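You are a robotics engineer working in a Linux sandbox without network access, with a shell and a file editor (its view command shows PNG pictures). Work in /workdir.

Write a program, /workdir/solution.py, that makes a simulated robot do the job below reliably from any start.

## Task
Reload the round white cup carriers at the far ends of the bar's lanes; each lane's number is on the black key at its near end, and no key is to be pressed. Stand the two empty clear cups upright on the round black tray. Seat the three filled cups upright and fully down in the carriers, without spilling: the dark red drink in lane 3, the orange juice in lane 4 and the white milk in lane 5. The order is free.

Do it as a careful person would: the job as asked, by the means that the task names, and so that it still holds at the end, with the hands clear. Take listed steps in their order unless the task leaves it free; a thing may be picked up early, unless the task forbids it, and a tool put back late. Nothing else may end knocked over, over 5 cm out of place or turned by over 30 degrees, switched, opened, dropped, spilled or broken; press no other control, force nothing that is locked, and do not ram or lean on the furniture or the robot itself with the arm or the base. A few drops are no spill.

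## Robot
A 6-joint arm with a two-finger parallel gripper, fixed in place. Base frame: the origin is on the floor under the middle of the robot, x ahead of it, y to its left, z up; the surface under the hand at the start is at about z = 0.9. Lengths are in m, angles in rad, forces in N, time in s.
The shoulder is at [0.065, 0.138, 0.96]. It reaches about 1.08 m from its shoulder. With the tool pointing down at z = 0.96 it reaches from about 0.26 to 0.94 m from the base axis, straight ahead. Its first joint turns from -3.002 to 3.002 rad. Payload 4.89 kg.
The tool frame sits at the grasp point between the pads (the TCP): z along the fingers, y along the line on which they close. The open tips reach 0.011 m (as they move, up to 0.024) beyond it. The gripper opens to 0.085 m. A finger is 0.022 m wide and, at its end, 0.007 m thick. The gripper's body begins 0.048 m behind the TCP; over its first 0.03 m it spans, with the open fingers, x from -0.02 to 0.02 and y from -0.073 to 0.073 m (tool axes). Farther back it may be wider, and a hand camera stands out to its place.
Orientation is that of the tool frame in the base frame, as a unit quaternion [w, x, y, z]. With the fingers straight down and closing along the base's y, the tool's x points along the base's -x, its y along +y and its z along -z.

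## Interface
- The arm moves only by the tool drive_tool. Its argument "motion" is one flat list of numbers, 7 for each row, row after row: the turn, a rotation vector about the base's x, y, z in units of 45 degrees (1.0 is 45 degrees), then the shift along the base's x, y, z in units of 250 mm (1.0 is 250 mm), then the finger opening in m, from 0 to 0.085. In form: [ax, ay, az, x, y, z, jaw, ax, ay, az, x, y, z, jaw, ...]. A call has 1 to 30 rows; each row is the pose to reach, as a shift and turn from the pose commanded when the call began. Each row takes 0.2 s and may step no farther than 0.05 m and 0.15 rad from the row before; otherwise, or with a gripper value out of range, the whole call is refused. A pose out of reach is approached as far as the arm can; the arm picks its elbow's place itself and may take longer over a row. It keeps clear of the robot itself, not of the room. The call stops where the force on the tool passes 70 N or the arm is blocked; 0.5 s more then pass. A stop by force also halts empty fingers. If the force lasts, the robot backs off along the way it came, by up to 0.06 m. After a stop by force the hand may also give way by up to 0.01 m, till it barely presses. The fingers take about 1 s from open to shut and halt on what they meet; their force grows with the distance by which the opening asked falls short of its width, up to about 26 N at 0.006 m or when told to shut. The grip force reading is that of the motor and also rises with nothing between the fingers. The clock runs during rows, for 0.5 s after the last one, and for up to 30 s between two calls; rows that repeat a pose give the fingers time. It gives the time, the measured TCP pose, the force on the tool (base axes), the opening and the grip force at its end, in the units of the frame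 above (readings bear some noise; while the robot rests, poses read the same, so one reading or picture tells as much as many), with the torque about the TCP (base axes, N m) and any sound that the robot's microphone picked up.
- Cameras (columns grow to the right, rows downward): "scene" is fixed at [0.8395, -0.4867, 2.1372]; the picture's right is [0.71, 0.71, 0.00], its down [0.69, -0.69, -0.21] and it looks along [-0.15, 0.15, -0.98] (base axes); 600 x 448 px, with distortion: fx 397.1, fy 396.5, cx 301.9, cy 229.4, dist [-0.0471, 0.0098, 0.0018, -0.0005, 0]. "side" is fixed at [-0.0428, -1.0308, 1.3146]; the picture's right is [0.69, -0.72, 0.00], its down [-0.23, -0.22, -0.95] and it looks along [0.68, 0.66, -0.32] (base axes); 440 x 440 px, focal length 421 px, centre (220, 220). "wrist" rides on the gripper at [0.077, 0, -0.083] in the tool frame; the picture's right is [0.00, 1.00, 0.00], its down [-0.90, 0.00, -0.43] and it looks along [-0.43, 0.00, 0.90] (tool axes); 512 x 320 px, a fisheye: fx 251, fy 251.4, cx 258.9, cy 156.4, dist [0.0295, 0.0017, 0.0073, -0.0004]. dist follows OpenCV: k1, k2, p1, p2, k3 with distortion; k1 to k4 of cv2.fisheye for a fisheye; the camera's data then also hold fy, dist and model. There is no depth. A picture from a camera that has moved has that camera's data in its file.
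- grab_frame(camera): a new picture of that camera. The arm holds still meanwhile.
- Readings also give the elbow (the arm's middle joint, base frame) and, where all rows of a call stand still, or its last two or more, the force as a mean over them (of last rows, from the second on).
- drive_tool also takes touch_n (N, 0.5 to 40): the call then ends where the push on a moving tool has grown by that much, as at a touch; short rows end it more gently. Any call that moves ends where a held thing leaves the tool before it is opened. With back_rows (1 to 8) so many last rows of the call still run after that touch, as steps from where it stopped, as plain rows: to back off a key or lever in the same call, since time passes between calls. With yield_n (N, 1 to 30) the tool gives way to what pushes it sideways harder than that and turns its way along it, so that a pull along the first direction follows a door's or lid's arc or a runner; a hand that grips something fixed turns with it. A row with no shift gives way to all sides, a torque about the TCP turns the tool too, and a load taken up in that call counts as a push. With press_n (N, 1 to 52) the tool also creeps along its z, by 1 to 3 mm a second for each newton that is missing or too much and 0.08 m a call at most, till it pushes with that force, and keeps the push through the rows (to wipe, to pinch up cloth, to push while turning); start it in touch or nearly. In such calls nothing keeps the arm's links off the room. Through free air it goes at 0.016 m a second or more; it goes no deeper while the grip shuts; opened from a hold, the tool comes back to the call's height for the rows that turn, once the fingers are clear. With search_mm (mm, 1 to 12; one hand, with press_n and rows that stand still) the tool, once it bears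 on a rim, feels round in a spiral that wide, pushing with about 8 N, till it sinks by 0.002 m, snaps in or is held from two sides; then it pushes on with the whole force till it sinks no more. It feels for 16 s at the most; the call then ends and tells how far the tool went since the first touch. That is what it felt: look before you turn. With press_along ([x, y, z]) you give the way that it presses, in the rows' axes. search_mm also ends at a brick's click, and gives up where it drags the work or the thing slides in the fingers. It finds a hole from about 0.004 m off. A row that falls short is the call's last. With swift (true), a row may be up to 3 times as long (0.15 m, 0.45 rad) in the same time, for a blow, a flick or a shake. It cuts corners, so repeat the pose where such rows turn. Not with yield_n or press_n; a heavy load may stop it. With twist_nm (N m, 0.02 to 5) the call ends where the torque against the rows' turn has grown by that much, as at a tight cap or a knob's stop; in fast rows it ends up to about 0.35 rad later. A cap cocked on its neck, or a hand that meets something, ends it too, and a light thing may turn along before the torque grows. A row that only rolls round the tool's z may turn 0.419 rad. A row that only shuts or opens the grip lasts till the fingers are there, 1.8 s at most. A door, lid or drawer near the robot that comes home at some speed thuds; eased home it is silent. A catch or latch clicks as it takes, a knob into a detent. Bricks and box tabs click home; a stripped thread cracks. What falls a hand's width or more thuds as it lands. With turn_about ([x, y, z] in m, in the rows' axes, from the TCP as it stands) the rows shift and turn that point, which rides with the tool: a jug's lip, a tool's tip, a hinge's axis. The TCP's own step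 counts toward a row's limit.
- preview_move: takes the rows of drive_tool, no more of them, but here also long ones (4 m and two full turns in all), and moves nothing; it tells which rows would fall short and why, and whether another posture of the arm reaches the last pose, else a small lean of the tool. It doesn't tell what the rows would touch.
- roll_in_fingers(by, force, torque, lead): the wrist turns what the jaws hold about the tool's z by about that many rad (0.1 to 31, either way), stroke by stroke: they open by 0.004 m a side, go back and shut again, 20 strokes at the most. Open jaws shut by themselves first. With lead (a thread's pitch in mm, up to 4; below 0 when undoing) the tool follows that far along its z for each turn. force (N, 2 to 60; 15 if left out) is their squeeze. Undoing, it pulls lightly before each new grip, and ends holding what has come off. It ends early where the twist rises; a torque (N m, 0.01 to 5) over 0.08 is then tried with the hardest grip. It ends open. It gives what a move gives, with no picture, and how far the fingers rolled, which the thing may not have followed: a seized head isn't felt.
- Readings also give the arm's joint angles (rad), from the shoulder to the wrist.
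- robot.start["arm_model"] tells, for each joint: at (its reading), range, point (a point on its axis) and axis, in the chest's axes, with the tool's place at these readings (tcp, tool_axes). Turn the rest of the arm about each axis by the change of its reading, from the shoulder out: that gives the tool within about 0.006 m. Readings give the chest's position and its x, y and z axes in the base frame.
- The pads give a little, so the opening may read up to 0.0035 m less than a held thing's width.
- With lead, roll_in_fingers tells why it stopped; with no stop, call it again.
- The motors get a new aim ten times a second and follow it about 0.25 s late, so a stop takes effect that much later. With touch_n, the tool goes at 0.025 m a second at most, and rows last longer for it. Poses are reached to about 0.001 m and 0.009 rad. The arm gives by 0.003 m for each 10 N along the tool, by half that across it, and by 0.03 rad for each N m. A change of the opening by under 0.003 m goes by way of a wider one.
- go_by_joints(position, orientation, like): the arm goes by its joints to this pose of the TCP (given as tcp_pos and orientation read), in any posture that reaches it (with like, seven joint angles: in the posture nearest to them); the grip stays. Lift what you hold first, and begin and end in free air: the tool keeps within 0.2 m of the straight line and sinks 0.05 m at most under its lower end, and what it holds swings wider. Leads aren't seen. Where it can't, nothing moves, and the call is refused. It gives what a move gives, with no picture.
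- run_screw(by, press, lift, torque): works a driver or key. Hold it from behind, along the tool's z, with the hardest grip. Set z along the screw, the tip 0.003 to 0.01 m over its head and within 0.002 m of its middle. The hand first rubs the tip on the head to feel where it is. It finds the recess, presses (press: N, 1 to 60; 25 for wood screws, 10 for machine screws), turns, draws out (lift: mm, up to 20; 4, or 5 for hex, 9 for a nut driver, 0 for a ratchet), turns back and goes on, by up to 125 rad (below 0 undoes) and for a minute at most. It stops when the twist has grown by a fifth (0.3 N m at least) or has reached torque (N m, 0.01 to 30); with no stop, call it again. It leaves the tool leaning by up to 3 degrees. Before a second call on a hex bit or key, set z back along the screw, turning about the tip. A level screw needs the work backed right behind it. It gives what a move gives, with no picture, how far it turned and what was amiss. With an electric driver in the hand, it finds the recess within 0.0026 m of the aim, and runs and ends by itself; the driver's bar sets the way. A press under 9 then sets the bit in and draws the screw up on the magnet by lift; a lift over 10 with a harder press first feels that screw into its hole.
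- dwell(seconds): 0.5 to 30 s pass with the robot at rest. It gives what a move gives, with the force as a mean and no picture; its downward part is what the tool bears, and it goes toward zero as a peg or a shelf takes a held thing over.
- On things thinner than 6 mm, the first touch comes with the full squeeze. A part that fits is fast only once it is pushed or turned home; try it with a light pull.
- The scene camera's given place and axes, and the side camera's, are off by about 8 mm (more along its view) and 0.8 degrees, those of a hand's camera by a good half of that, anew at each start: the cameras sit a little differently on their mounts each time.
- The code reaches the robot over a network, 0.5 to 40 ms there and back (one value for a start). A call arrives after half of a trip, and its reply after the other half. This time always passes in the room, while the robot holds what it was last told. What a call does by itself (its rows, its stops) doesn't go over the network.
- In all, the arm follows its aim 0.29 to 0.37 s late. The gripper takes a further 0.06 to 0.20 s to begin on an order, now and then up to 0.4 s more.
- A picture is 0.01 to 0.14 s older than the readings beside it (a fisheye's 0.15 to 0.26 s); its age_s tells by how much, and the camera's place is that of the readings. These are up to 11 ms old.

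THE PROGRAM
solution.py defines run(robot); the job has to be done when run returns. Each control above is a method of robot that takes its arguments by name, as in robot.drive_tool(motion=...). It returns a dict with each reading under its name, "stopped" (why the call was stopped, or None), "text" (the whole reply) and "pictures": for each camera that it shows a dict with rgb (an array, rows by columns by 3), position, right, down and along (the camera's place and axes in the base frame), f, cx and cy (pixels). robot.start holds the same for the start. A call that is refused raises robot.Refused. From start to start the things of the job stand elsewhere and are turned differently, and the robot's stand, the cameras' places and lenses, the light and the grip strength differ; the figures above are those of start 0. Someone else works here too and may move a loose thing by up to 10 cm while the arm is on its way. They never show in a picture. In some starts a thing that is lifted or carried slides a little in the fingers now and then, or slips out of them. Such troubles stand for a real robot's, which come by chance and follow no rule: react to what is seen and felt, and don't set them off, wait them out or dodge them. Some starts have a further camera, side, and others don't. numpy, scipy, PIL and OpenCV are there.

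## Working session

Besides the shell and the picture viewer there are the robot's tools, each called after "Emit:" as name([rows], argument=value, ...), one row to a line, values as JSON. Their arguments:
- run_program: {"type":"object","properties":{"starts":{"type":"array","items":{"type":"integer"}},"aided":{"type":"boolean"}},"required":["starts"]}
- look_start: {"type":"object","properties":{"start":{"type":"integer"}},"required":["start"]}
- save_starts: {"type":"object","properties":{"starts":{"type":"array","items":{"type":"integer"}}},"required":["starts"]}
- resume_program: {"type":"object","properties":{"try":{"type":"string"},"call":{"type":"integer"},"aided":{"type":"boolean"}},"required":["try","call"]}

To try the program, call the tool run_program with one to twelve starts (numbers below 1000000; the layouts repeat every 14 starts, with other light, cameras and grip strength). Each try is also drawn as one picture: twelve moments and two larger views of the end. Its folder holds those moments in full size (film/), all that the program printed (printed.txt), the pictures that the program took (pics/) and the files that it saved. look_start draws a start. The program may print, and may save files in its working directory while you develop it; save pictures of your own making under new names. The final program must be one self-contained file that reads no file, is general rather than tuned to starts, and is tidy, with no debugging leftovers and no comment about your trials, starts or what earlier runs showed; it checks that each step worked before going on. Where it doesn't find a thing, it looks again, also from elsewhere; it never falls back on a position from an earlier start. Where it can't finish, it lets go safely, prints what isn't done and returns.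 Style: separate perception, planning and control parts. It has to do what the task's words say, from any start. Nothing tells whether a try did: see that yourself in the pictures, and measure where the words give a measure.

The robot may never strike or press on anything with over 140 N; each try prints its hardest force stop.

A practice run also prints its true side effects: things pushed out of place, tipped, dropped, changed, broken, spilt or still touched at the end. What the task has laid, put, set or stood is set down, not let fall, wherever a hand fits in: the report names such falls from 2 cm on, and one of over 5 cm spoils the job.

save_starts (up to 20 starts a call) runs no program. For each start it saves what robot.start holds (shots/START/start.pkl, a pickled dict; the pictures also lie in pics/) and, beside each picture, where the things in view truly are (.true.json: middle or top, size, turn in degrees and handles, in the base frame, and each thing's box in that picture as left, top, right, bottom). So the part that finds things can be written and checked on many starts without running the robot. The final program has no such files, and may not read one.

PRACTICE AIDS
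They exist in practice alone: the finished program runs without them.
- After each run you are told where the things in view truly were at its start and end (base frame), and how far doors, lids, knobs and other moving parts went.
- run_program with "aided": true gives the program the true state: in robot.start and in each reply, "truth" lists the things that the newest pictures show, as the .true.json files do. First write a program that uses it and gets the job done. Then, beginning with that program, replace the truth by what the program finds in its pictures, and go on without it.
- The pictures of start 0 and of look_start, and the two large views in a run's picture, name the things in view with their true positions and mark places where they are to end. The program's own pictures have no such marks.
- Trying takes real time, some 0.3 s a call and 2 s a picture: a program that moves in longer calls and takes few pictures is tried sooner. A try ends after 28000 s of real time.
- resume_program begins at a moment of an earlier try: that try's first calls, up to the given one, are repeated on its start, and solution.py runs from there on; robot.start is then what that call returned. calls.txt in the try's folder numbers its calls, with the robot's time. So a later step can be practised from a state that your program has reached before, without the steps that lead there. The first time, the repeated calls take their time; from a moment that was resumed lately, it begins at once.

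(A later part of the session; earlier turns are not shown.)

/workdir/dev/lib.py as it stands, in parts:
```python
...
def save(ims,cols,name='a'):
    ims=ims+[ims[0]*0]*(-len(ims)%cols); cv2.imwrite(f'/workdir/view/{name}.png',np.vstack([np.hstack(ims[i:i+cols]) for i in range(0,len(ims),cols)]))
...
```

Emit:
run_program(starts=[140,141,142,143,144,145,146,147,148,149,150,151])

```text
start 140: the program ran to its end; ended at 449 s after 215 calls; force stops 0; side effects: none; picture: runs/033_start140/film.png
truly, at the start (base frame, m): plastic cup middle [1.005, 0.12, 0.937], turned -90.0 degrees; round tray middle [0.431, -0.535, 0.912], turned 89.0 degrees; plastic cup middle [1.012, -0.15, 0.937], turned -90.0 degrees; cup of red drink middle [0.711, -0.558, 0.941], turned -163.0 degrees; third lane cup seat top [0.995, 0.376, 0.896], turned -90.0 degrees; plastic cup middle [0.802, -0.671, 0.941], turned -85.0 degrees; fourth lane cup seat top [1.005, 0.12, 0.896], turned -90.0 degrees; plastic cup middle [0.872, -0.5, 0.941], turned 60.0 degrees; fifth lane cup seat top [1.012, -0.15, 0.896], turned -90.0 degrees; fifth lane key middle [0.345, -0.235, 0.904], slid to -0.0 (shut 0.0, open 0.003)
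truly, at the end (base frame, m): plastic cup middle [0.374, -0.559, 0.945], turned -157.0 degrees; round tray middle [0.431, -0.535, 0.912], turned 89.0 degrees; plastic cup middle [0.473, -0.473, 0.945], turned -131.0 degrees; cup of red drink middle [0.993, 0.376, 0.937], turned -101.0 degrees; third lane cup seat top [0.995, 0.376, 0.896], turned -90.0 degrees; plastic cup middle [1.004, 0.119, 0.937], turned -35.0 degrees; fourth lane cup seat top [1.005, 0.12, 0.896], turned -90.0 degrees; plastic cup middle [1.01, -0.151, 0.937], turned 83.0 degrees; fifth lane cup seat top [1.012, -0.15, 0.896], turned -90.0 degrees; fifth lane key middle [0.345, -0.235, 0.904], slid to -0.0 (shut 0.0, open 0.003)
truly, parts that move: fifth lane key slides from 0 (shut) to 3 (open) mm: -0 at the start, -0 to -0 on the way, -0 at the end; third lane key slides from 0 (shut) to 3 (open) mm: -0 at the start, -0 to -0 on the way, -0 at the end; fourth lane key slides from 0 (shut) to 3 (open) mm: -0 at the start, -0 to -0 on the way, -0 at the end; second lane key slides from 0 (shut) to 3 (open) mm: -0 at the start, -0 to -0 on the way, -0 at the end; third cup carrier slides from 0 (shut) to 591 (open) mm: 0 at the start, 0 to 0 on the way, 0 at the end; fourth cup carrier slides from 0 (shut) to 599 (open) mm: 0 at the start, 0 to 0 on the way, 0 at the end; fifth cup carrier slides from 0 (shut) to 605 (open) mm: 0 at the start, 0 to 0 on the way, 0 at the end; second cup carrier slides from 0 (shut) to 609 (open) mm: 0 at the start, 0 to 0 on the way, 0 at the end
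All cups are in place.

start 141: the program ran to its end; ended at 415 s after 209 calls; force stops 0; side effects: none; picture: runs/033_start141/film.png
truly, at the start (base frame, m): plastic cup middle [1.005, 0.02, 0.937], turned -90.0 degrees; round tray middle [0.465, -0.635, 0.912], turned 87.0 degrees; plastic cup middle [1.012, -0.25, 0.937], turned -90.0 degrees; cup of red drink middle [0.75, -0.339, 0.941], turned -90.0 degrees; third lane cup seat top [0.995, 0.276, 0.896], turned -90.0 degrees; plastic cup middle [0.816, -0.556, 0.941], turned -67.0 degrees; fourth lane cup seat top [1.005, 0.02, 0.896], turned -90.0 degrees; plastic cup middle [0.973, -0.509, 0.941], turned -158.0 degrees; fifth lane cup seat top [1.012, -0.25, 0.896], turned -90.0 degrees; fourth lane key middle [0.345, -0.045, 0.904], slid to -0.0 (shut 0.0, open 0.003); fifth lane key middle [0.345, -0.335, 0.904], slid to -0.0 (shut 0.0, open 0.003)
truly, at the end (base frame, m): plastic cup middle [0.4, -0.654, 0.945], turned -153.0 degrees; round tray middle [0.465, -0.635, 0.912], turned 87.0 degrees; plastic cup middle [0.505, -0.578, 0.945], turned -125.0 degrees; cup of red drink middle [0.993, 0.277, 0.937], turned -46.0 degrees; third lane cup seat top [0.995, 0.276, 0.896], turned -90.0 degrees; plastic cup middle [1.003, 0.019, 0.937], turned -32.0 degrees; fourth lane cup seat top [1.005, 0.02, 0.896], turned -90.0 degrees; plastic cup middle [1.01, -0.25, 0.937], turned -142.0 degrees; fifth lane cup seat top [1.012, -0.25, 0.896], turned -90.0 degrees; fifth lane key middle [0.345, -0.335, 0.904], slid to -0.0 (shut 0.0, open 0.003)
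truly, parts that move: fourth lane key slides from 0 (shut) to 3 (open) mm: -0 at the start, -0 to -0 on the way, -0 at the end; fifth lane key slides from 0 (shut) to 3 (open) mm: -0 at the start, -0 to -0 on the way, -0 at the end; third lane key slides from 0 (shut) to 3 (open) mm: -0 at the start, -0 to -0 on the way, -0 at the end; second lane key slides from 0 (shut) to 3 (open) mm: -0 at the start, -0 to -0 on the way, -0 at the end; third cup carrier slides from 0 (shut) to 591 (open) mm: 0 at the start, 0 to 0 on the way, 0 at the end; fourth cup carrier slides from 0 (shut) to 599 (open) mm: 0 at the start, 0 to 0 on the way, 0 at the end; fifth cup carrier slides from 0 (shut) to 605 (open) mm: 0 at the start, 0 to 0 on the way, 0 at the end; second cup carrier slides from 0 (shut) to 609 (open) mm: 0 at the start, 0 to 0 on the way, 0 at the end
All cups are in place.

start 142: the program ran to its end; ended at 437 s after 210 calls; force stops 0; side effects: none; picture: runs/033_start142/film.png
truly, at the start (base frame, m): plastic cup middle [1.005, 0.12, 0.937], turned -90.0 degrees; round tray middle [0.45, -0.57, 0.912], turned -90.0 degrees; plastic cup middle [1.012, -0.15, 0.937], turned -90.0 degrees; cup of red drink middle [0.69, -0.445, 0.941], turned 104.0 degrees; third lane cup seat top [0.995, 0.376, 0.896], turned -90.0 degrees; plastic cup middle [0.748, -0.599, 0.941], turned 41.0 degrees; fourth lane cup seat top [1.005, 0.12, 0.896], turned -90.0 degrees; plastic cup middle [0.969, -0.48, 0.941], turned -46.0 degrees; fifth lane cup seat top [1.012, -0.15, 0.896], turned -90.0 degrees; fifth lane key middle [0.345, -0.235, 0.904], slid to -0.0 (shut 0.0, open 0.003)
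truly, at the end (base frame, m): plastic cup middle [0.379, -0.587, 0.945], turned -157.0 degrees; round tray middle [0.45, -0.57, 0.912], turned -90.0 degrees; plastic cup middle [0.483, -0.518, 0.945], turned -133.0 degrees; cup of red drink middle [0.994, 0.376, 0.937], turned 162.0 degrees; third lane cup seat top [0.995, 0.376, 0.896], turned -90.0 degrees; plastic cup middle [1.003, 0.12, 0.937], turned 89.0 degrees; fourth lane cup seat top [1.005, 0.12, 0.896], turned -90.0 degrees; plastic cup middle [1.01, -0.15, 0.937], turned -27.0 degrees; fifth lane cup seat top [1.012, -0.15, 0.896], turned -90.0 degrees; fifth lane key middle [0.345, -0.235, 0.904], slid to -0.0 (shut 0.0, open 0.003)
truly, parts that move: fifth lane key slides from 0 (shut) to 3 (open) mm: -0 at the start, -0 to -0 on the way, -0 at the end; third lane key slides from 0 (shut) to 3 (open) mm: -0 at the start, -0 to -0 on the way, -0 at the end; fourth lane key slides from 0 (shut) to 3 (open) mm: -0 at the start, -0 to -0 on the way, -0 at the end; second lane key slides from 0 (shut) to 3 (open) mm: -0 at the start, -0 to -0 on the way, -0 at the end; third cup carrier slides from 0 (shut) to 591 (open) mm: 0 at the start, 0 to 0 on the way, 0 at the end; fourth cup carrier slides from 0 (shut) to 599 (open) mm: 0 at the start, 0 to 0 on the way, 0 at the end; fifth cup carrier slides from 0 (shut) to 605 (open) mm: 0 at the start, 0 to 0 on the way, 0 at the end; second cup carrier slides from 0 (shut) to 609 (open) mm: 0 at the start, 0 to 0 on the way, 0 at the end
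All cups are in place.

start 143: the program ran to its end; ended at 433 s after 211 calls; force stops 0; side effects: none; picture: runs/033_start143/film.png
truly, at the start (base frame, m): plastic cup middle [1.005, 0.22, 0.937], turned -90.0 degrees; round tray middle [0.462, -0.624, 0.912], turned -21.0 degrees; plastic cup middle [1.012, -0.05, 0.937], turned -90.0 degrees; cup of red drink middle [0.577, -0.27, 0.941], turned 102.0 degrees; third lane cup seat top [0.995, 0.476, 0.896], turned -90.0 degrees; plastic cup middle [0.883, -0.515, 0.941], turned -14.0 degrees; fourth lane cup seat top [1.005, 0.22, 0.896], turned -90.0 degrees; plastic cup middle [0.924, -0.304, 0.941], turned 158.0 degrees; fifth lane cup seat top [1.012, -0.05, 0.896], turned -90.0 degrees; fifth lane key middle [0.345, -0.135, 0.904], slid to -0.0 (shut 0.0, open 0.003); bar power switch middle [0.308, -0.41, 0.756], turned to 90.0 degrees (shut 0.0, open 90.0)
truly, at the end (base frame, m): plastic cup middle [0.494, -0.557, 0.945], turned -156.0 degrees; round tray middle [0.462, -0.624, 0.912], turned -21.0 degrees; plastic cup middle [0.403, -0.648, 0.945], turned -147.0 degrees; cup of red drink middle [0.993, 0.478, 0.937], turned 161.0 degrees; third lane cup seat top [0.995, 0.476, 0.896], turned -90.0 degrees; plastic cup middle [1.004, 0.221, 0.937], turned 31.0 degrees; fourth lane cup seat top [1.005, 0.22, 0.896], turned -90.0 degrees; plastic cup middle [1.011, -0.048, 0.937], turned 175.0 degrees; fifth lane cup seat top [1.012, -0.05, 0.896], turned -90.0 degrees
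truly, parts that move: fifth lane key slides from 0 (shut) to 3 (open) mm: -0 at the start, -0 to -0 on the way, -0 at the end; bar power switch turns from 0 (shut) to 90 (open) degrees: 90 at the start, 90 to 90 on the way, 90 at the end; fourth lane key slides from 0 (shut) to 3 (open) mm: -0 at the start, -0 to -0 on the way, -0 at the end; third lane key slides from 0 (shut) to 3 (open) mm: -0 at the start, -0 to -0 on the way, -0 at the end; third cup carrier slides from 0 (shut) to 591 (open) mm: 0 at the start, 0 to 0 on the way, 0 at the end; fourth cup carrier slides from 0 (shut) to 599 (open) mm: 0 at the start, 0 to 0 on the way, 0 at the end; fifth cup carrier slides from 0 (shut) to 605 (open) mm: 0 at the start, 0 to 0 on the way, 0 at the end; second lane key slides from 0 (shut) to 3 (open) mm: -0 at the start, -0 to -0 on the way, -0 at the end
All cups are in place.

start 144: the program ran to its end; ended at 430 s after 208 calls; force stops 0; side effects: none; picture: runs/033_start144/film.png
truly, at the start (base frame, m): plastic cup middle [1.005, 0.22, 0.937], turned -90.0 degrees; round tray middle [0.49, -0.573, 0.912], turned 77.0 degrees; plastic cup middle [1.012, -0.05, 0.937], turned -90.0 degrees; cup of red drink middle [0.553, -0.277, 0.941], turned 33.0 degrees; third lane cup seat top [0.995, 0.476, 0.896], turned -90.0 degrees; plastic cup middle [0.912, -0.528, 0.941], turned 16.0 degrees; fourth lane cup seat top [1.005, 0.22, 0.896], turned -90.0 degrees; plastic cup middle [0.943, -0.409, 0.941], turned 14.0 degrees; fifth lane cup seat top [1.012, -0.05, 0.896], turned -90.0 degrees; fifth lane key middle [0.345, -0.135, 0.904], slid to -0.0 (shut 0.0, open 0.003); fourth lane key middle [0.345, 0.155, 0.904],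 slid to -0.0 (shut 0.0, open 0.003)
truly, at the end (base frame, m): plastic cup middle [0.529, -0.507, 0.945], turned -150.0 degrees; round tray middle [0.49, -0.573, 0.912], turned 77.0 degrees; plastic cup middle [0.424, -0.598, 0.945], turned -145.0 degrees; cup of red drink middle [0.994, 0.476, 0.937], turned 89.0 degrees; third lane cup seat top [0.995, 0.476, 0.896], turned -90.0 degrees; plastic cup middle [1.005, 0.22, 0.937], turned 61.0 degrees; fourth lane cup seat top [1.005, 0.22, 0.896], turned -90.0 degrees; plastic cup middle [1.011, -0.05, 0.937], turned 42.0 degrees; fifth lane cup seat top [1.012, -0.05, 0.896], turned -90.0 degrees; fifth lane key middle [0.345, -0.135, 0.904], slid to -0.0 (shut 0.0, open 0.003)
truly, parts that move: fifth lane key slides from 0 (shut) to 3 (open) mm: -0 at the start, -0 to -0 on the way, -0 at the end; fourth lane key slides from 0 (shut) to 3 (open) mm: -0 at the start, -0 to -0 on the way, -0 at the end; third lane key slides from 0 (shut) to 3 (open) mm: -0 at the start, -0 to -0 on the way, -0 at the end; third cup carrier slides from 0 (shut) to 591 (open) mm: 0 at the start, 0 to 0 on the way, 0 at the end; fourth cup carrier slides from 0 (shut) to 599 (open) mm: 0 at the start, 0 to 0 on the way, 0 at the end; fifth cup carrier slides from 0 (shut) to 605 (open) mm: 0 at the start, 0 to 0 on the way, 0 at the end; second lane key slides from 0 (shut) to 3 (open) mm: -0 at the start, -0 to -0 on the way, -0 at the end; second cup carrier slides from 0 (shut) to 609 (open) mm: 0 at the start, 0 to 0 on the way, 0 at the end
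All cups are in place.

start 145: the program ran to its end; ended at 436 s after 214 calls; force stops 0; side effects: none; picture: runs/033_start145/film.png
truly, at the start (base frame, m): plastic cup middle [1.005, 0.22, 0.937], turned -90.0 degrees; round tray middle [0.46, -0.654, 0.912], turned 71.0 degrees; plastic cup middle [1.012, -0.05, 0.937], turned -90.0 degrees; cup of red drink middle [0.988, -0.376, 0.941], turned -35.0 degrees; third lane cup seat top [0.995, 0.476, 0.896], turned -90.0 degrees; plastic cup middle [0.783, -0.582, 0.941], turned -129.0 degrees; fourth lane cup seat top [1.005, 0.22, 0.896], turned -90.0 degrees; plastic cup middle [0.862, -0.379, 0.941], turned 84.0 degrees; fifth lane cup seat top [1.012, -0.05, 0.896], turned -90.0 degrees; fifth lane key middle [0.345, -0.135, 0.904], slid to -0.0 (shut 0.0, open 0.003); fourth lane key middle [0.345, 0.155, 0.904], slid to -0.0 (shut 0.0, open 0.003)
truly, at the end (base frame, m): plastic cup middle [0.487, -0.588, 0.945], turned -158.0 degrees; round tray middle [0.46, -0.654, 0.912], turned 71.0 degrees; plastic cup middle [0.397, -0.673, 0.945], turned -150.0 degrees; cup of red drink middle [0.993, 0.476, 0.937], turned 14.0 degrees; third lane cup seat top [0.995, 0.476, 0.896], turned -90.0 degrees; plastic cup middle [1.003, 0.221, 0.937], turned -78.0 degrees; fourth lane cup seat top [1.005, 0.22, 0.896], turned -90.0 degrees; plastic cup middle [1.01, -0.05, 0.937], turned 106.0 degrees; fifth lane cup seat top [1.012, -0.05, 0.896], turned -90.0 degrees; bar power switch middle [0.308, -0.41, 0.756], turned to 90.0 degrees (shut 0.0, open 90.0)
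truly, parts that move: fifth lane key slides from 0 (shut) to 3 (open) mm: -0 at the start, -0 to -0 on the way, -0 at the end; fourth lane key slides from 0 (shut) to 3 (open) mm: -0 at the start, -0 to -0 on the way, -0 at the end; third lane key slides from 0 (shut) to 3 (open) mm: -0 at the start, -0 to -0 on the way, -0 at the end; fourth cup carrier slides from 0 (shut) to 599 (open) mm: 0 at the start, 0 to 0 on the way, 0 at the end; fifth cup carrier slides from 0 (shut) to 605 (open) mm: 0 at the start, 0 to 0 on the way, 0 at the end; bar power switch turns from 0 (shut) to 90 (open) degrees: 90 at the start, 90 to 90 on the way, 90 at the end; second lane key slides from 0 (shut) to 3 (open) mm: -0 at the start, -0 to -0 on the way, -0 at the end; third cup carrier slides from 0 (shut) to 591 (open) mm: 0 at the start, 0 to 0 on the way, 0 at the end
All cups are in place.

start 146: the program ran to its end; ended at 457 s after 219 calls; force stops 0; side effects: none; picture: runs/033_start146/film.png
truly, at the start (base frame, m): plastic cup middle [1.005, 0.22, 0.937], turned -90.0 degrees; round tray middle [0.44, -0.435, 0.912], turned 173.0 degrees; plastic cup middle [1.012, -0.05, 0.937], turned -90.0 degrees; cup of red drink middle [0.904, -0.47, 0.941], turned -85.0 degrees; third lane cup seat top [0.995, 0.476, 0.896], turned -90.0 degrees; plastic cup middle [0.729, -0.497, 0.941], turned 135.0 degrees; fourth lane cup seat top [1.005, 0.22, 0.896], turned -90.0 degrees; plastic cup middle [0.879, -0.331, 0.941], turned 22.0 degrees; fifth lane cup seat top [1.012, -0.05, 0.896], turned -90.0 degrees; fifth lane key middle [0.345, -0.135, 0.904], slid to -0.0 (shut 0.0, open 0.003); fourth lane key middle [0.345, 0.155, 0.904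], slid to -0.0 (shut 0.0, open 0.003)
truly, at the end (base frame, m): plastic cup middle [0.418, -0.497, 0.945], turned -150.0 degrees; round tray middle [0.44, -0.435, 0.912], turned 173.0 degrees; plastic cup middle [0.507, -0.406, 0.945], turned -128.0 degrees; cup of red drink middle [0.994, 0.475, 0.937], turned -33.0 degrees; third lane cup seat top [0.995, 0.476, 0.896], turned -90.0 degrees; plastic cup middle [1.003, 0.22, 0.937], turned -175.0 degrees; fourth lane cup seat top [1.005, 0.22, 0.896], turned -90.0 degrees; plastic cup middle [1.01, -0.05, 0.937], turned 41.0 degrees; fifth lane cup seat top [1.012, -0.05, 0.896], turned -90.0 degrees; bar power switch middle [0.308, -0.41, 0.756], turned to 90.0 degrees (shut 0.0, open 90.0); fifth lane key middle [0.345, -0.135, 0.904], slid to -0.0 (shut 0.0, open 0.003)
truly, parts that move: fifth lane key slides from 0 (shut) to 3 (open) mm: -0 at the start, -0 to -0 on the way, -0 at the end; fourth lane key slides from 0 (shut) to 3 (open) mm: -0 at the start, -0 to -0 on the way, -0 at the end; third lane key slides from 0 (shut) to 3 (open) mm: -0 at the start, -0 to -0 on the way, -0 at the end; fourth cup carrier slides from 0 (shut) to 599 (open) mm: 0 at the start, 0 to 0 on the way, 0 at the end; fifth cup carrier slides from 0 (shut) to 605 (open) mm: 0 at the start, 0 to 0 on the way, 0 at the end; bar power switch turns from 0 (shut) to 90 (open) degrees: 90 at the start, 90 to 90 on the way, 90 at the end; second lane key slides from 0 (shut) to 3 (open) mm: -0 at the start, -0 to -0 on the way, -0 at the end; third cup carrier slides from 0 (shut) to 591 (open) mm: 0 at the start, 0 to 0 on the way, 0 at the end
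All cups are in place.

start 147: the program ran to its end; ended at 428 s after 207 calls; force stops 0; side effects: none; picture: runs/033_start147/film.png
truly, at the start (base frame, m): plastic cup middle [1.005, 0.02, 0.937], turned -90.0 degrees; round tray middle [0.475, -0.564, 0.912], turned -19.0 degrees; plastic cup middle [1.012, -0.25, 0.937], turned -90.0 degrees; cup of red drink middle [0.75, -0.423, 0.941], turned -90.0 degrees; third lane cup seat top [0.995, 0.276, 0.896], turned -90.0 degrees; plastic cup middle [0.768, -0.69, 0.941], turned 21.0 degrees; fourth lane cup seat top [1.005, 0.02, 0.896], turned -90.0 degrees; plastic cup middle [0.938, -0.483, 0.941], turned 47.0 degrees; fifth lane cup seat top [1.012, -0.25, 0.896], turned -90.0 degrees; fifth lane key middle [0.345, -0.335, 0.904], slid to -0.0 (shut 0.0, open 0.003); fourth lane key middle [0.345, -0.045, 0.904], slid to -0.0 (shut 0.0, open 0.003)
truly, at the end (base frame, m): plastic cup middle [0.408, -0.583, 0.945], turned -150.0 degrees; round tray middle [0.475, -0.564, 0.912], turned -19.0 degrees; plastic cup middle [0.513, -0.493, 0.945], turned -118.0 degrees; cup of red drink middle [0.993, 0.278, 0.937], turned -42.0 degrees; third lane cup seat top [0.995, 0.276, 0.896], turned -90.0 degrees; plastic cup middle [1.003, 0.022, 0.937], turned 66.0 degrees; fourth lane cup seat top [1.005, 0.02, 0.896], turned -90.0 degrees; plastic cup middle [1.01, -0.248, 0.937], turned 62.0 degrees; fifth lane cup seat top [1.012, -0.25, 0.896], turned -90.0 degrees; fifth lane key middle [0.345, -0.335, 0.904], slid to -0.0 (shut 0.0, open 0.003)
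truly, parts that move: fifth lane key slides from 0 (shut) to 3 (open) mm: -0 at the start, -0 to -0 on the way, -0 at the end; fourth lane key slides from 0 (shut) to 3 (open) mm: -0 at the start, -0 to -0 on the way, -0 at the end; third lane key slides from 0 (shut) to 3 (open) mm: -0 at the start, -0 to -0 on the way, -0 at the end; second lane key slides from 0 (shut) to 3 (open) mm: -0 at the start, -0 to -0 on the way, -0 at the end; third cup carrier slides from 0 (shut) to 591 (open) mm: 0 at the start, 0 to 0 on the way, 0 at the end; fourth cup carrier slides from 0 (shut) to 599 (open) mm: 0 at the start, 0 to 0 on the way, 0 at the end; fifth cup carrier slides from 0 (shut) to 605 (open) mm: 0 at the start, 0 to 0 on the way, 0 at the end; second cup carrier slides from 0 (shut) to 609 (open) mm: 0 at the start, 0 to 0 on the way, 0 at the end
All cups are in place.

start 148: the program ran to its end; ended at 442 s after 214 calls; force stops 0; side effects: none; picture: runs/033_start148/film.png
truly, at the start (base frame, m): plastic cup middle [1.005, 0.07, 0.937], turned -90.0 degrees; round tray middle [0.463, -0.819, 0.912], turned -103.0 degrees; plastic cup middle [1.012, -0.2, 0.937], turned -90.0 degrees; cup of red drink middle [0.56, -0.457, 0.941], turned -81.0 degrees; third lane cup seat top [0.995, 0.326, 0.896], turned -90.0 degrees; plastic cup middle [0.865, -0.539, 0.941], turned 94.0 degrees; fourth lane cup seat top [1.005, 0.07, 0.896], turned -90.0 degrees; plastic cup middle [0.95, -0.427, 0.941], turned 39.0 degrees; fifth lane cup seat top [1.012, -0.2, 0.896], turned -90.0 degrees; fourth lane key middle [0.345, 0.005, 0.904], slid to -0.0 (shut 0.0, open 0.003); fifth lane key middle [0.345, -0.285, 0.904], slid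 to -0.0 (shut 0.0, open 0.003)
truly, at the end (base frame, m): plastic cup middle [0.511, -0.78, 0.945], turned -155.0 degrees; round tray middle [0.463, -0.819, 0.912], turned -103.0 degrees; plastic cup middle [0.399, -0.82, 0.945], turned -146.0 degrees; cup of red drink middle [0.994, 0.327, 0.937], turned -19.0 degrees; third lane cup seat top [0.995, 0.326, 0.896], turned -90.0 degrees; plastic cup middle [1.005, 0.071, 0.937], turned 132.0 degrees; fourth lane cup seat top [1.005, 0.07, 0.896], turned -90.0 degrees; plastic cup middle [1.011, -0.2, 0.937], turned 52.0 degrees; fifth lane cup seat top [1.012, -0.2, 0.896], turned -90.0 degrees
truly, parts that move: fourth lane key slides from 0 (shut) to 3 (open) mm: -0 at the start, -0 to -0 on the way, -0 at the end; fifth lane key slides from 0 (shut) to 3 (open) mm: -0 at the start, -0 to -0 on the way, -0 at the end; third lane key slides from 0 (shut) to 3 (open) mm: -0 at the start, -0 to -0 on the way, -0 at the end; second lane key slides from 0 (shut) to 3 (open) mm: -0 at the start, -0 to -0 on the way, -0 at the end; third cup carrier slides from 0 (shut) to 591 (open) mm: 0 at the start, 0 to 0 on the way, 0 at the end; fourth cup carrier slides from 0 (shut) to 599 (open) mm: 0 at the start, 0 to 0 on the way, 0 at the end; fifth cup carrier slides from 0 (shut) to 605 (open) mm: 0 at the start, 0 to 0 on the way, 0 at the end; second cup carrier slides from 0 (shut) to 609 (open) mm: 0 at the start, 0 to 0 on the way, 0 at the end
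All cups are in place.

start 149: the program ran to its end; ended at 433 s after 211 calls; force stops 0; side effects: none; picture: runs/033_start149/film.png
truly, at the start (base frame, m): plastic cup middle [0.955, 0.27, 0.937], turned -90.0 degrees; round tray middle [0.46, -0.226, 0.912], turned 176.0 degrees; plastic cup middle [0.962, 0.0, 0.937], turned -90.0 degrees; cup of red drink middle [0.809, -0.273, 0.941], turned 167.0 degrees; third lane cup seat top [0.945, 0.526, 0.896], turned -90.0 degrees; plastic cup middle [0.727, -0.442, 0.941], turned 170.0 degrees; fourth lane cup seat top [0.955, 0.27, 0.896], turned -90.0 degrees; plastic cup middle [0.937, -0.362, 0.941], turned 61.0 degrees; fifth lane cup seat top [0.962, 0.0, 0.896], turned -90.0 degrees; fourth lane key middle [0.295, 0.205, 0.904], slid to -0.0 (shut 0.0, open 0.003); fifth lane key middle [0.295, -0.085, 0.904], slid to -0.0 (shut 0.0, open 0.003)
truly, at the end (base frame, m): plastic cup middle [0.488, -0.325, 0.945], turned -150.0 degrees; round tray middle [0.46, -0.226, 0.912], turned 176.0 degrees; plastic cup middle [0.55, -0.197, 0.945], turned -111.0 degrees; cup of red drink middle [0.944, 0.526, 0.937], turned -143.0 degrees; third lane cup seat top [0.945, 0.526, 0.896], turned -90.0 degrees; plastic cup middle [0.954, 0.271, 0.937], turned -140.0 degrees; fourth lane cup seat top [0.955, 0.27, 0.896], turned -90.0 degrees; plastic cup middle [0.961, -0.001, 0.937], turned 83.0 degrees; fifth lane cup seat top [0.962, 0.0, 0.896], turned -90.0 degrees; fifth lane key middle [0.295, -0.085, 0.904], slid to -0.0 (shut 0.0, open 0.003)
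truly, parts that move: fourth lane key slides from 0 (shut) to 3 (open) mm: -0 at the start, -0 to -0 on the way, -0 at the end; fifth lane key slides from 0 (shut) to 3 (open) mm: -0 at the start, -0 to -0 on the way, -0 at the end; third lane key slides from 0 (shut) to 3 (open) mm: -0 at the start, -0 to -0 on the way, -0 at the end; fourth cup carrier slides from 0 (shut) to 599 (open) mm: 0 at the start, 0 to 0 on the way, 0 at the end; third cup carrier slides from 0 (shut) to 591 (open) mm: 0 at the start, 0 to 0 on the way, 0 at the end; fifth cup carrier slides from 0 (shut) to 605 (open) mm: 0 at the start, 0 to 0 on the way, 0 at the end; second lane key slides from 0 (shut) to 3 (open) mm: -0 at the start, -0 to -0 on the way, -0 at the end; second cup carrier slides from 0 (shut) to 609 (open) mm: 0 at the start, 0 to 0 on the way, 0 at the end
All cups are in place.

start 150: the program ran to its end; ended at 431 s after 215 calls; force stops 0; side effects: none; picture: runs/033_start150/film.png
truly, at the start (base frame, m): plastic cup middle [1.005, 0.22, 0.937], turned -90.0 degrees; round tray middle [0.515, -0.772, 0.912], turned -180.0 degrees; plastic cup middle [1.012, -0.05, 0.937], turned -90.0 degrees; cup of red drink middle [0.88, -0.293, 0.941], turned 48.0 degrees; third lane cup seat top [0.995, 0.476, 0.896], turned -90.0 degrees; plastic cup middle [0.828, -0.588, 0.941], turned 177.0 degrees; fourth lane cup seat top [1.005, 0.22, 0.896], turned -90.0 degrees; plastic cup middle [0.876, -0.437, 0.941], turned 87.0 degrees; fifth lane cup seat top [1.012, -0.05, 0.896], turned -90.0 degrees; fourth lane key middle [0.345, 0.155, 0.904], slid to -0.0 (shut 0.0, open 0.003); fifth lane key middle [0.345, -0.135, 0.904], slid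 to -0.0 (shut 0.0, open 0.003)
truly, at the end (base frame, m): plastic cup middle [0.554, -0.693, 0.945], turned -158.0 degrees; round tray middle [0.515, -0.772, 0.912], turned -180.0 degrees; plastic cup middle [0.449, -0.783, 0.945], turned -153.0 degrees; cup of red drink middle [0.994, 0.477, 0.937], turned 95.0 degrees; third lane cup seat top [0.995, 0.476, 0.896], turned -90.0 degrees; plastic cup middle [1.004, 0.221, 0.937], turned -133.0 degrees; fourth lane cup seat top [1.005, 0.22, 0.896], turned -90.0 degrees; plastic cup middle [1.009, -0.049, 0.937], turned 112.0 degrees; fifth lane cup seat top [1.012, -0.05, 0.896], turned -90.0 degrees; bar power switch middle [0.308, -0.41, 0.756], turned to 90.0 degrees (shut 0.0, open 90.0)
truly, parts that move: fourth lane key slides from 0 (shut) to 3 (open) mm: -0 at the start, -0 to -0 on the way, -0 at the end; fifth lane key slides from 0 (shut) to 3 (open) mm: -0 at the start, -0 to -0 on the way, -0 at the end; third lane key slides from 0 (shut) to 3 (open) mm: -0 at the start, -0 to -0 on the way, -0 at the end; third cup carrier slides from 0 (shut) to 591 (open) mm: 0 at the start, 0 to 0 on the way, 0 at the end; fourth cup carrier slides from 0 (shut) to 599 (open) mm: 0 at the start, 0 to 0 on the way, 0 at the end; fifth cup carrier slides from 0 (shut) to 605 (open) mm: 0 at the start, 0 to 0 on the way, 0 at the end; bar power switch turns from 0 (shut) to 90 (open) degrees: 90 at the start, 90 to 90 on the way, 90 at the end; second lane key slides from 0 (shut) to 3 (open) mm: -0 at the start, -0 to -0 on the way, -0 at the end
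All cups are in place.

start 151: the program ran to its end; ended at 421 s after 212 calls; force stops 0; side effects: none; picture: runs/033_start151/film.png
truly, at the start (base frame, m): plastic cup middle [1.005, 0.22, 0.937], turned -90.0 degrees; round tray middle [0.468, -0.35, 0.912], turned -4.0 degrees; plastic cup middle [1.012, -0.05, 0.937], turned -90.0 degrees; cup of red drink middle [0.75, -0.18, 0.941], turned -90.0 degrees; third lane cup seat top [0.995, 0.476, 0.896], turned -90.0 degrees; plastic cup middle [0.855, -0.48, 0.941], turned 118.0 degrees; fourth lane cup seat top [1.005, 0.22, 0.896], turned -90.0 degrees; plastic cup middle [0.94, -0.305, 0.941], turned 91.0 degrees; fifth lane cup seat top [1.012, -0.05, 0.896], turned -90.0 degrees; fifth lane key middle [0.345, -0.135, 0.904], slid to -0.0 (shut 0.0, open 0.003); fourth lane key middle [0.345, 0.155, 0.904], slid to -0.0 (shut 0.0, open 0.003)
truly, at the end (base frame, m): plastic cup middle [0.575, -0.313, 0.945], turned -134.0 degrees; round tray middle [0.468, -0.35, 0.912], turned -4.0 degrees; plastic cup middle [0.473, -0.443, 0.945], turned -134.0 degrees; cup of red drink middle [0.994, 0.475, 0.937], turned -48.0 degrees; third lane cup seat top [0.995, 0.476, 0.896], turned -90.0 degrees; plastic cup middle [1.003, 0.219, 0.937], turned 162.0 degrees; fourth lane cup seat top [1.005, 0.22, 0.896], turned -90.0 degrees; plastic cup middle [1.01, -0.05, 0.937], turned 107.0 degrees; fifth lane cup seat top [1.012, -0.05, 0.896], turned -90.0 degrees; fifth lane key middle [0.345, -0.135, 0.904], slid to -0.0 (shut 0.0, open 0.003)
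truly, parts that move: fifth lane key slides from 0 (shut) to 3 (open) mm: -0 at the start, -0 to -0 on the way, -0 at the end; fourth lane key slides from 0 (shut) to 3 (open) mm: -0 at the start, -0 to -0 on the way, -0 at the end; third lane key slides from 0 (shut) to 3 (open) mm: -0 at the start, -0 to -0 on the way, -0 at the end; third cup carrier slides from 0 (shut) to 591 (open) mm: 0 at the start, 0 to 0 on the way, 0 at the end; fourth cup carrier slides from 0 (shut) to 599 (open) mm: 0 at the start, 0 to 0 on the way, 0 at the end; fifth cup carrier slides from 0 (shut) to 605 (open) mm: 0 at the start, 0 to 0 on the way, 0 at the end; second lane key slides from 0 (shut) to 3 (open) mm: -0 at the start, -0 to -0 on the way, -0 at the end; second cup carrier slides from 0 (shut) to 609 (open) mm: 0 at the start, 0 to 0 on the way, 0 at the end
All cups are in place.
```

```bash
cd /workdir; ls runs/033_start140 runs/033_start140/film; for d in runs/032_start* runs/033_start*; do echo "$d: $(cat $d/printed.txt | tr '\n' '|' | cut -c1-200)"; done; python3 -c "
from PIL import Image
im=Image.open('runs/033_start140/film.png'); print(im.size)"
```

```text
runs/033_start140:
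calls.txt
film
film.png
pics
printed.txt
solution.py

runs/033_start140/film:
00_0s.png
01_20s.png
02_53s.png
03_80s.png
04_114s.png
05_137s.png
06_174s.png
07_206s.png
08_263s.png
09_318s.png
10_398s.png
11_449s.png
runs/032_start128: All cups are in place.|
runs/032_start129: All cups are in place.|
runs/032_start130: All cups are in place.|
runs/032_start131: All cups are in place.|
runs/032_start132: All cups are in place.|
runs/032_start133: All cups are in place.|
runs/032_start134: All cups are in place.|
runs/032_start135: All cups are in place.|
runs/032_start136: second empty cup: a cup slipped out of the fingers|Not done: second empty cup|
runs/032_start137: All cups are in place.|
runs/032_start138: All cups are in place.|
runs/032_start139: All cups are in place.|
runs/033_start140: All cups are in place.|
runs/033_start141: All cups are in place.|
runs/033_start142: All cups are in place.|
runs/033_start143: All cups are in place.|
runs/033_start144: All cups are in place.|
runs/033_start145: All cups are in place.|
runs/033_start146: All cups are in place.|
runs/033_start147: All cups are in place.|
runs/033_start148: All cups are in place.|
runs/033_start149: All cups are in place.|
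runs/033_start150: All cups are in place.|
runs/033_start151: All cups are in place.|
(1280, 1000)
```

View /workdir/runs/033_start140/film.png

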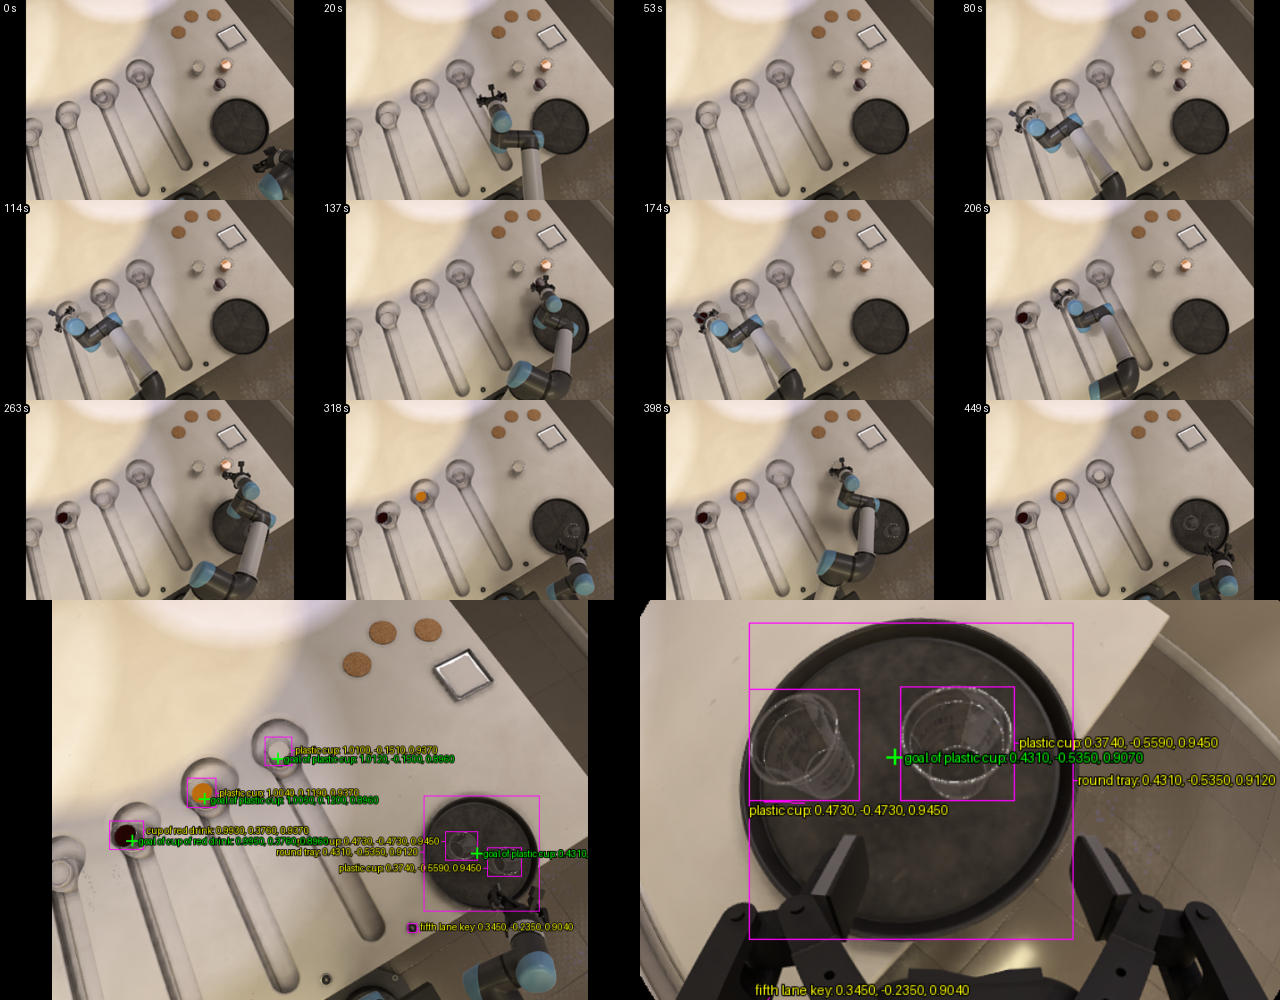

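```bash
cd /workdir; python3 -c "
from PIL import Image, ImageDraw
import glob
ims=[]
for s in range(140,152):
    f=sorted(glob.glob(f'runs/033_start{s}/film/*.png'))[-1]
    im=Image.open(f).convert('RGB'); im=im.resize((450,int(450*im.height/im.width))); ImageDraw.Draw(im).text((4,4),str(s),fill=(255,0,0)); ims.append(im)
w,h=ims[0].size
S=Image.new('RGB',(w*4,h*3))
for i,im in enumerate(ims): S.paste(im,((i%4)*w,(i//4)*h))
S.save('view/ends033.png'); print(S.size)"
```

```text
(1800, 843)
```

View /workdir/view/ends033.png

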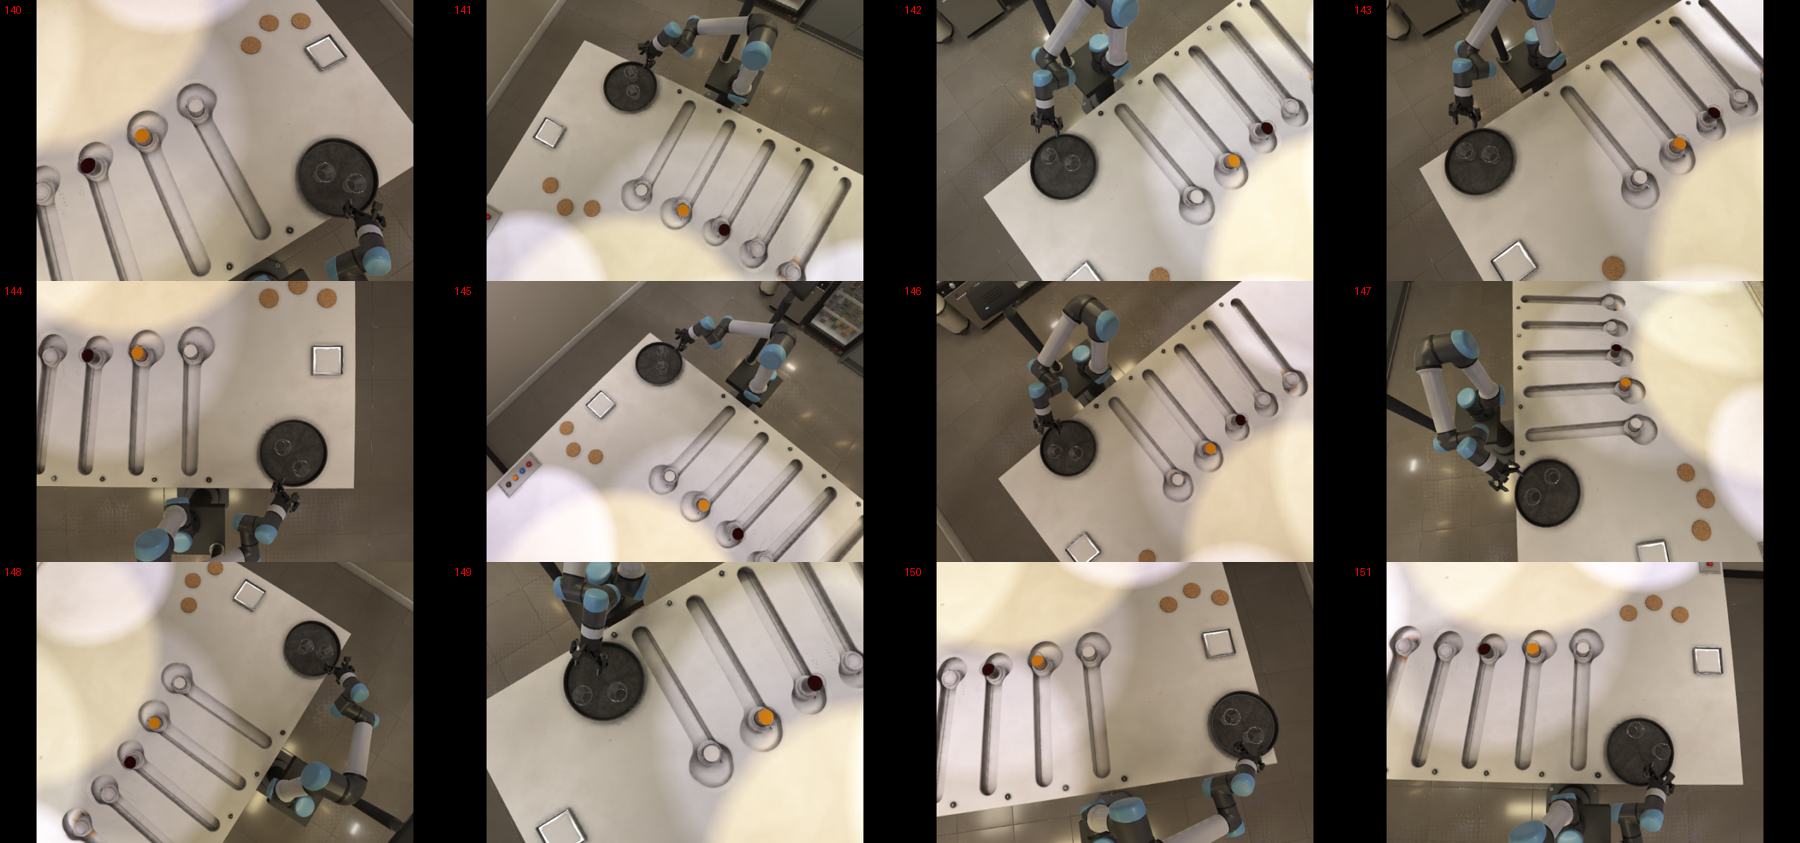

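```bash
cd /workdir; cat src/b_view.py
```

```text
# ------------------------------------------------------------------ perception: pictures

SECTORS, ARC = 12, 4  # a ring is judged in sectors of two arcs, each of so many points


def by_arcs(values):
    return values.reshape(*values.shape[:-1], -1, ARC).mean(-1)


def all_round(evidence, seen, axis):
    """Sums a ring's evidence over its sectors so that an even spread beats one strong arc."""
    return (np.sqrt(evidence * seen).sum(axis) / np.maximum(seen.sum(axis), 0.65)) ** 2


def pick(image, uv):
    """Image values at fractional pixel places of any array shape."""
    flat = uv.reshape(-1, 2).astype(np.float32)
    rows = np.vstack([flat, np.zeros((-len(flat) % 1000, 2), np.float32)]).reshape(-1, 1000, 2)
    values = cv2.remap(image, rows, None, cv2.INTER_LINEAR, borderMode=cv2.BORDER_REPLICATE)
    return values.reshape(-1, *image.shape[2:])[:len(flat)].reshape(*uv.shape[:-1], *image.shape[2:])


def maximise(score, guess, span, step):
    """The best point of a grid round the guess, refined by ever finer steps."""
    step = np.array(step, float)
    ticks = [np.arange(-round(s / h), round(s / h) + 1) * h for s, h in zip(span, step)]
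    points = guess + np.stack(np.meshgrid(*ticks), -1).reshape(-1, len(step))
    values = np.concatenate([score(points[i:i + 3000]) for i in range(0, len(points), 3000)])
    best = points[values.argmax()]
    moves = np.array(list(itertools.product((0, -1, 1), repeat=len(step))))
    for halving in range(1, 4):
        for _ in range(4):
            values = score(best + moves * step / 2 ** halving)
            best = best + moves[values.argmax()] * step / 2 ** halving
            if not values.argmax():
                break
    return best, values.max()


@dataclass(frozen=True)
class Ring:
    """A circular band on a thing, at a height over the thing's foot. Its kind is "clear"
    (plastic: dark on white, bright on black), "bright", any "edge" or a "dark" disc's edge.
    One with a slope is a drink's top, which stays level in a wall of that slope."""
    height: float
    radius: float
    width: float
    kind: str
    slope: float = 0.0

    def points(self, foot, axis, ways):
        """The ring's points in these directions from the axes of things with these feet."""
        foot, axis = foot[..., None, :], axis[..., None, :]
        rise = -self.radius * ways[..., 2:] / (axis + self.slope * ways)[..., 2:] if self.slope else 0
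        return foot + (self.height + rise) * axis + (self.radius + self.slope * rise) * ways

    def probes(self, pixel):
        """Outward offsets just outside and just inside the band's two borders."""
        inner, outer = max(self.width / 2 - 1.3 * pixel, 0), max(self.width / 2 + 1.3 * pixel, 1.9 * pixel)
        return (-outer, -inner, inner, outer) if self.kind in ("clear", "bright") else (-outer, outer)

    def contrast(self, shades):
        """From the shades at the probes to evidence between 0 and 1."""
        if self.kind == "dark":
            step, half = shades[1] - shades[0], 0.6
        elif self.kind == "edge":
            step, half = np.abs(shades[1] - shades[0]), 0.15
        else:
            rises = shades[1] - shades[0], shades[2] - shades[3]
            step, half = np.minimum(*rises), 0.03
            if self.kind == "clear":
                behind = (shades[0] + shades[3]) / 2
                step = np.maximum(step * (behind < -0.3), -np.maximum(*rises) * (behind > -0.65))
        step = np.maximum(step, 0)
        return step / (step + half)


class View:
    """A wrist picture. The mount is the camera's small shift and roll in tool axes."""

    def __init__(self, picture, pose, mount):
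        self.picture, self.pose = picture, pose
        self.rgb = picture["rgb"].astype(np.float32)
        self.origin = picture["position"] + pose.axes @ mount[:3]
        axes = np.array([picture[name] for name in ("right", "down", "along")], float)
        self.axes = Rotation.from_rotvec([0, 0, mount[3]]).as_matrix() @ axes
        self.focal = np.array([picture["f"], picture.get("fy", picture["f"])])
        shade = np.log(cv2.GaussianBlur(self.rgb.mean(2), (0, 0), 0.7) + 12)
        self.shade = shade - np.float32(np.percentile(shade[::4, ::4], 80))  # log brightness, white at 0

    def project(self, points):
        ray = (points - self.origin) @ self.axes.T
        across = np.hypot(ray[..., 0], ray[..., 1]) + 1e-12
        angle = np.arctan2(across, ray[..., 2])
        bent = angle * np.polyval([*self.picture["dist"][3::-1], 1], angle * angle)
        return ray[..., :2] * (bent / across)[..., None] * self.focal + [self.picture["cx"], self.picture["cy"]]

    def pixel_size(self, point):
        return np.linalg.norm(point - self.origin, axis=-1) / self.focal[0]

    def in_frame(self, uv):
        return ((uv > 2) & (uv < np.array(self.rgb.shape[1::-1]) - 3)).all(-1)

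    def shows(self, points):
        """Which points are in the frame and not behind the open gripper."""
        eye = (self.origin - self.pose.p) @ self.pose.axes
        ray = (points - self.origin) @ self.pose.axes
        clear = self.in_frame(self.project(points))
        for face in (0.018, -0.014):
            part = (face - eye[0]) / np.minimum(ray[..., 0], -1e-9)
            y, z = np.abs(eye[1] + part * ray[..., 1]), eye[2] + part * ray[..., 2]
            finger = (y > 0.039) & (y < 0.06) & (z < 0.015)
            links = (y > 0.025) & (y < 0.08) & (z < -0.018)
            clear &= ~((part < 1) & (finger | links | (z < -0.045)))
        return clear

    def ring_line(self, ring, foot, axis, dent=0.0):
        """The ring's line in the picture for things with these feet and axes, and its outward
        normals. The fingers may have dented the ring by that part of its width."""
        ways, closing = spokes(axis, 2 * SECTORS * ARC), self.pose.axes[:, 1]
        uv = self.project(ring.points(foot, axis, ways - dent * (ways @ closing)[..., None] * closing))
        normal = unit((np.roll(uv, 1, -2) - np.roll(uv, -1, -2))[..., ::-1] * [1, -1])
        return uv, normal * np.sign(((uv - uv.mean(-2, keepdims=True)) * normal).sum((-1, -2)))[..., None, None]

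    def arc_evidence(self, ring, uv, normal, pixel):
        """Evidence for a band like the ring's along each short arc of picture lines, and
        which arcs are in the frame."""
        seen = by_arcs(self.in_frame(uv)) == 1
        shades = [by_arcs(pick(self.shade, uv + offset / pixel * normal)) for offset in ring.probes(pixel)]
        return ring.contrast(shades) * seen, seen

    def band_score(self, ring, uv, normal, pixel):
        evidence, seen = (np.reshape(part, (*uv.shape[:-2], SECTORS, 2)).sum(-1) / (2 * SECTORS)
                          for part in self.arc_evidence(ring, uv, normal, pixel))
        return all_round(evidence, seen, -1)

    def ring_score(self, ring, foot, axis, dent=0.0):
        """Evidence for the ring on things with these feet and axes."""
        pixel = self.pixel_size((foot + ring.height * axis).reshape(-1, 3).mean(0))
        return self.band_score(ring, *self.ring_line(ring, foot, axis, dent), pixel)

    def trace(self, ring, uv, normal, pixel, reach):
        """For each arc of a line, how many pixels outward the ring's band truly lies, within
        that reach, and the evidence for it."""
        offsets = np.arange(-reach, reach + 0.1, 0.25)[:, None]
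        evidence, _ = self.arc_evidence(ring, uv + offsets[..., None] * normal, normal, pixel)
        strength = evidence / (1 - evidence)
        peak = (strength - 0.6 * strength.max(0)).clip(0) * (np.abs(offsets - offsets[strength.argmax(0), 0]) < 2.5)
        return (peak * offsets).sum(0) / (peak.sum(0) + 1e-9), evidence.max(0)

    def thin_lines(self, band, slack):
        """Maps of the evidence for thin lines within so many pixels, one for each of
        their six directions."""
        uv, maps = np.indices(self.shade.shape)[::-1].transpose(1, 2, 0), []
        for along in heading(np.arange(6) * np.pi / 6)[:, :2]:
            smooth = np.mean([pick(self.shade, uv + step * along) for step in range(-3, 4)], 0)
            evidence = band.contrast([pick(smooth, uv + offset * along[::-1] * [1, -1]) for offset in (-2, 0, 0, 2)])
            maps.append(cv2.dilate(evidence, cv2.getStructuringElement(cv2.MORPH_ELLIPSE, (2 * slack + 1,) * 2)))
        return np.array(maps)

    def ring_map(self, ring, feet, count=48):
        """Evidence for an upright thing's ring over a level grid of feet, and the part of
        the ring that is in view."""
        points = feet + ring.height * UP
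        cell = gap(feet[0, 0], feet[0, 1])
        top, shown = pick(self.shade, self.project(points)), self.shows(points).astype(np.float32)
        probes = ring.probes(0.8 * cell)

        def moved(image, way, distance):
            shift = np.c_[np.eye(2), -way[:2] * distance / cell]
            return cv2.warpAffine(image, shift, image.shape[::-1], borderMode=cv2.BORDER_REPLICATE)

        evidence, seen = np.zeros((2, SECTORS, *top.shape), np.float32)
        for i, way in enumerate(spokes(UP, count)):
            visible = moved(shown, way, ring.radius)
            across = [moved(top, way, ring.radius + offset) for offset in probes]
            evidence[i * SECTORS // count] += visible * ring.contrast(across)
            seen[i * SECTORS // count] += visible
        return all_round(evidence / count, seen / count, 0), seen.sum(0) / count


def find_mount(pictures, pose, opening):
    """The camera's offset from its stated place, from the outline of the open fingers.
    The fingers keep their place in all pictures, so the brightest values frame them best."""
    half, tip, side = opening / 2 - 0.0005, 0.009, 0.011
    marks = []
    for s in (-1, 1):
        marks += [([side, s * (half + y), tip], [0, 1, 0], [1, 0, 1]) for y in np.linspace(0.001, 0.005, 6)]
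        marks += [([x, s * half, tip], [1, 0, 0], [0, -s, 0]) for x in np.linspace(-0.007, 0.009, 10)]
        marks += [([-side, s * half, z], [0, 0, 1], [0, -s, 0]) for z in np.linspace(-0.02, 0.004, 12)]
    points, along, outward = np.array(marks).transpose(1, 0, 2) @ pose.axes.T
    points = points + pose.p
    picture = dict(pictures[-1], rgb=np.max([p["rgb"] for p in pictures], 0))
    stated = View(picture, pose, np.zeros(4))
    uv = stated.project(points)
    normal = unit((stated.project(points + 1e-3 * along) - uv)[:, ::-1] * [1, -1])
    normal *= np.sign(((stated.project(points + 1e-3 * outward) - uv) * normal).sum(1))[:, None]

    def outline_score(shifts):
        uv = stated.project(points - (shifts @ stated.axes)[:, None])
        return np.clip(pick(stated.shade, uv + 2 * normal) - pick(stated.shade, uv - 2 * normal), 0, 1).mean(1)

    shift, _ = maximise(outline_score, np.zeros(3), [0.02] * 3, [0.001, 0.001, 0.002])
    mount = np.r_[shift @ stated.axes @ pose.axes, 0]
    offsets = np.linspace(-4, 4, 33)
    for _ in range(3):
        uv = View(picture, pose, mount).project(points)
        profile = np.exp(pick(stated.shade, uv[:, None] + offsets[:, None] * normal[:, None]))
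        rise = np.gradient(profile, axis=1).clip(0) ** 3
        edge = uv + (rise @ offsets / (rise.sum(1) + 1e-9))[:, None] * normal

        def misfit(m):
            return np.r_[((View(picture, pose, m).project(points) - edge) * normal).sum(1) * 2, m[3] / 0.006]

        mount = least_squares(misfit, mount, loss="soft_l1", x_scale=0.002).x
    return mount
```

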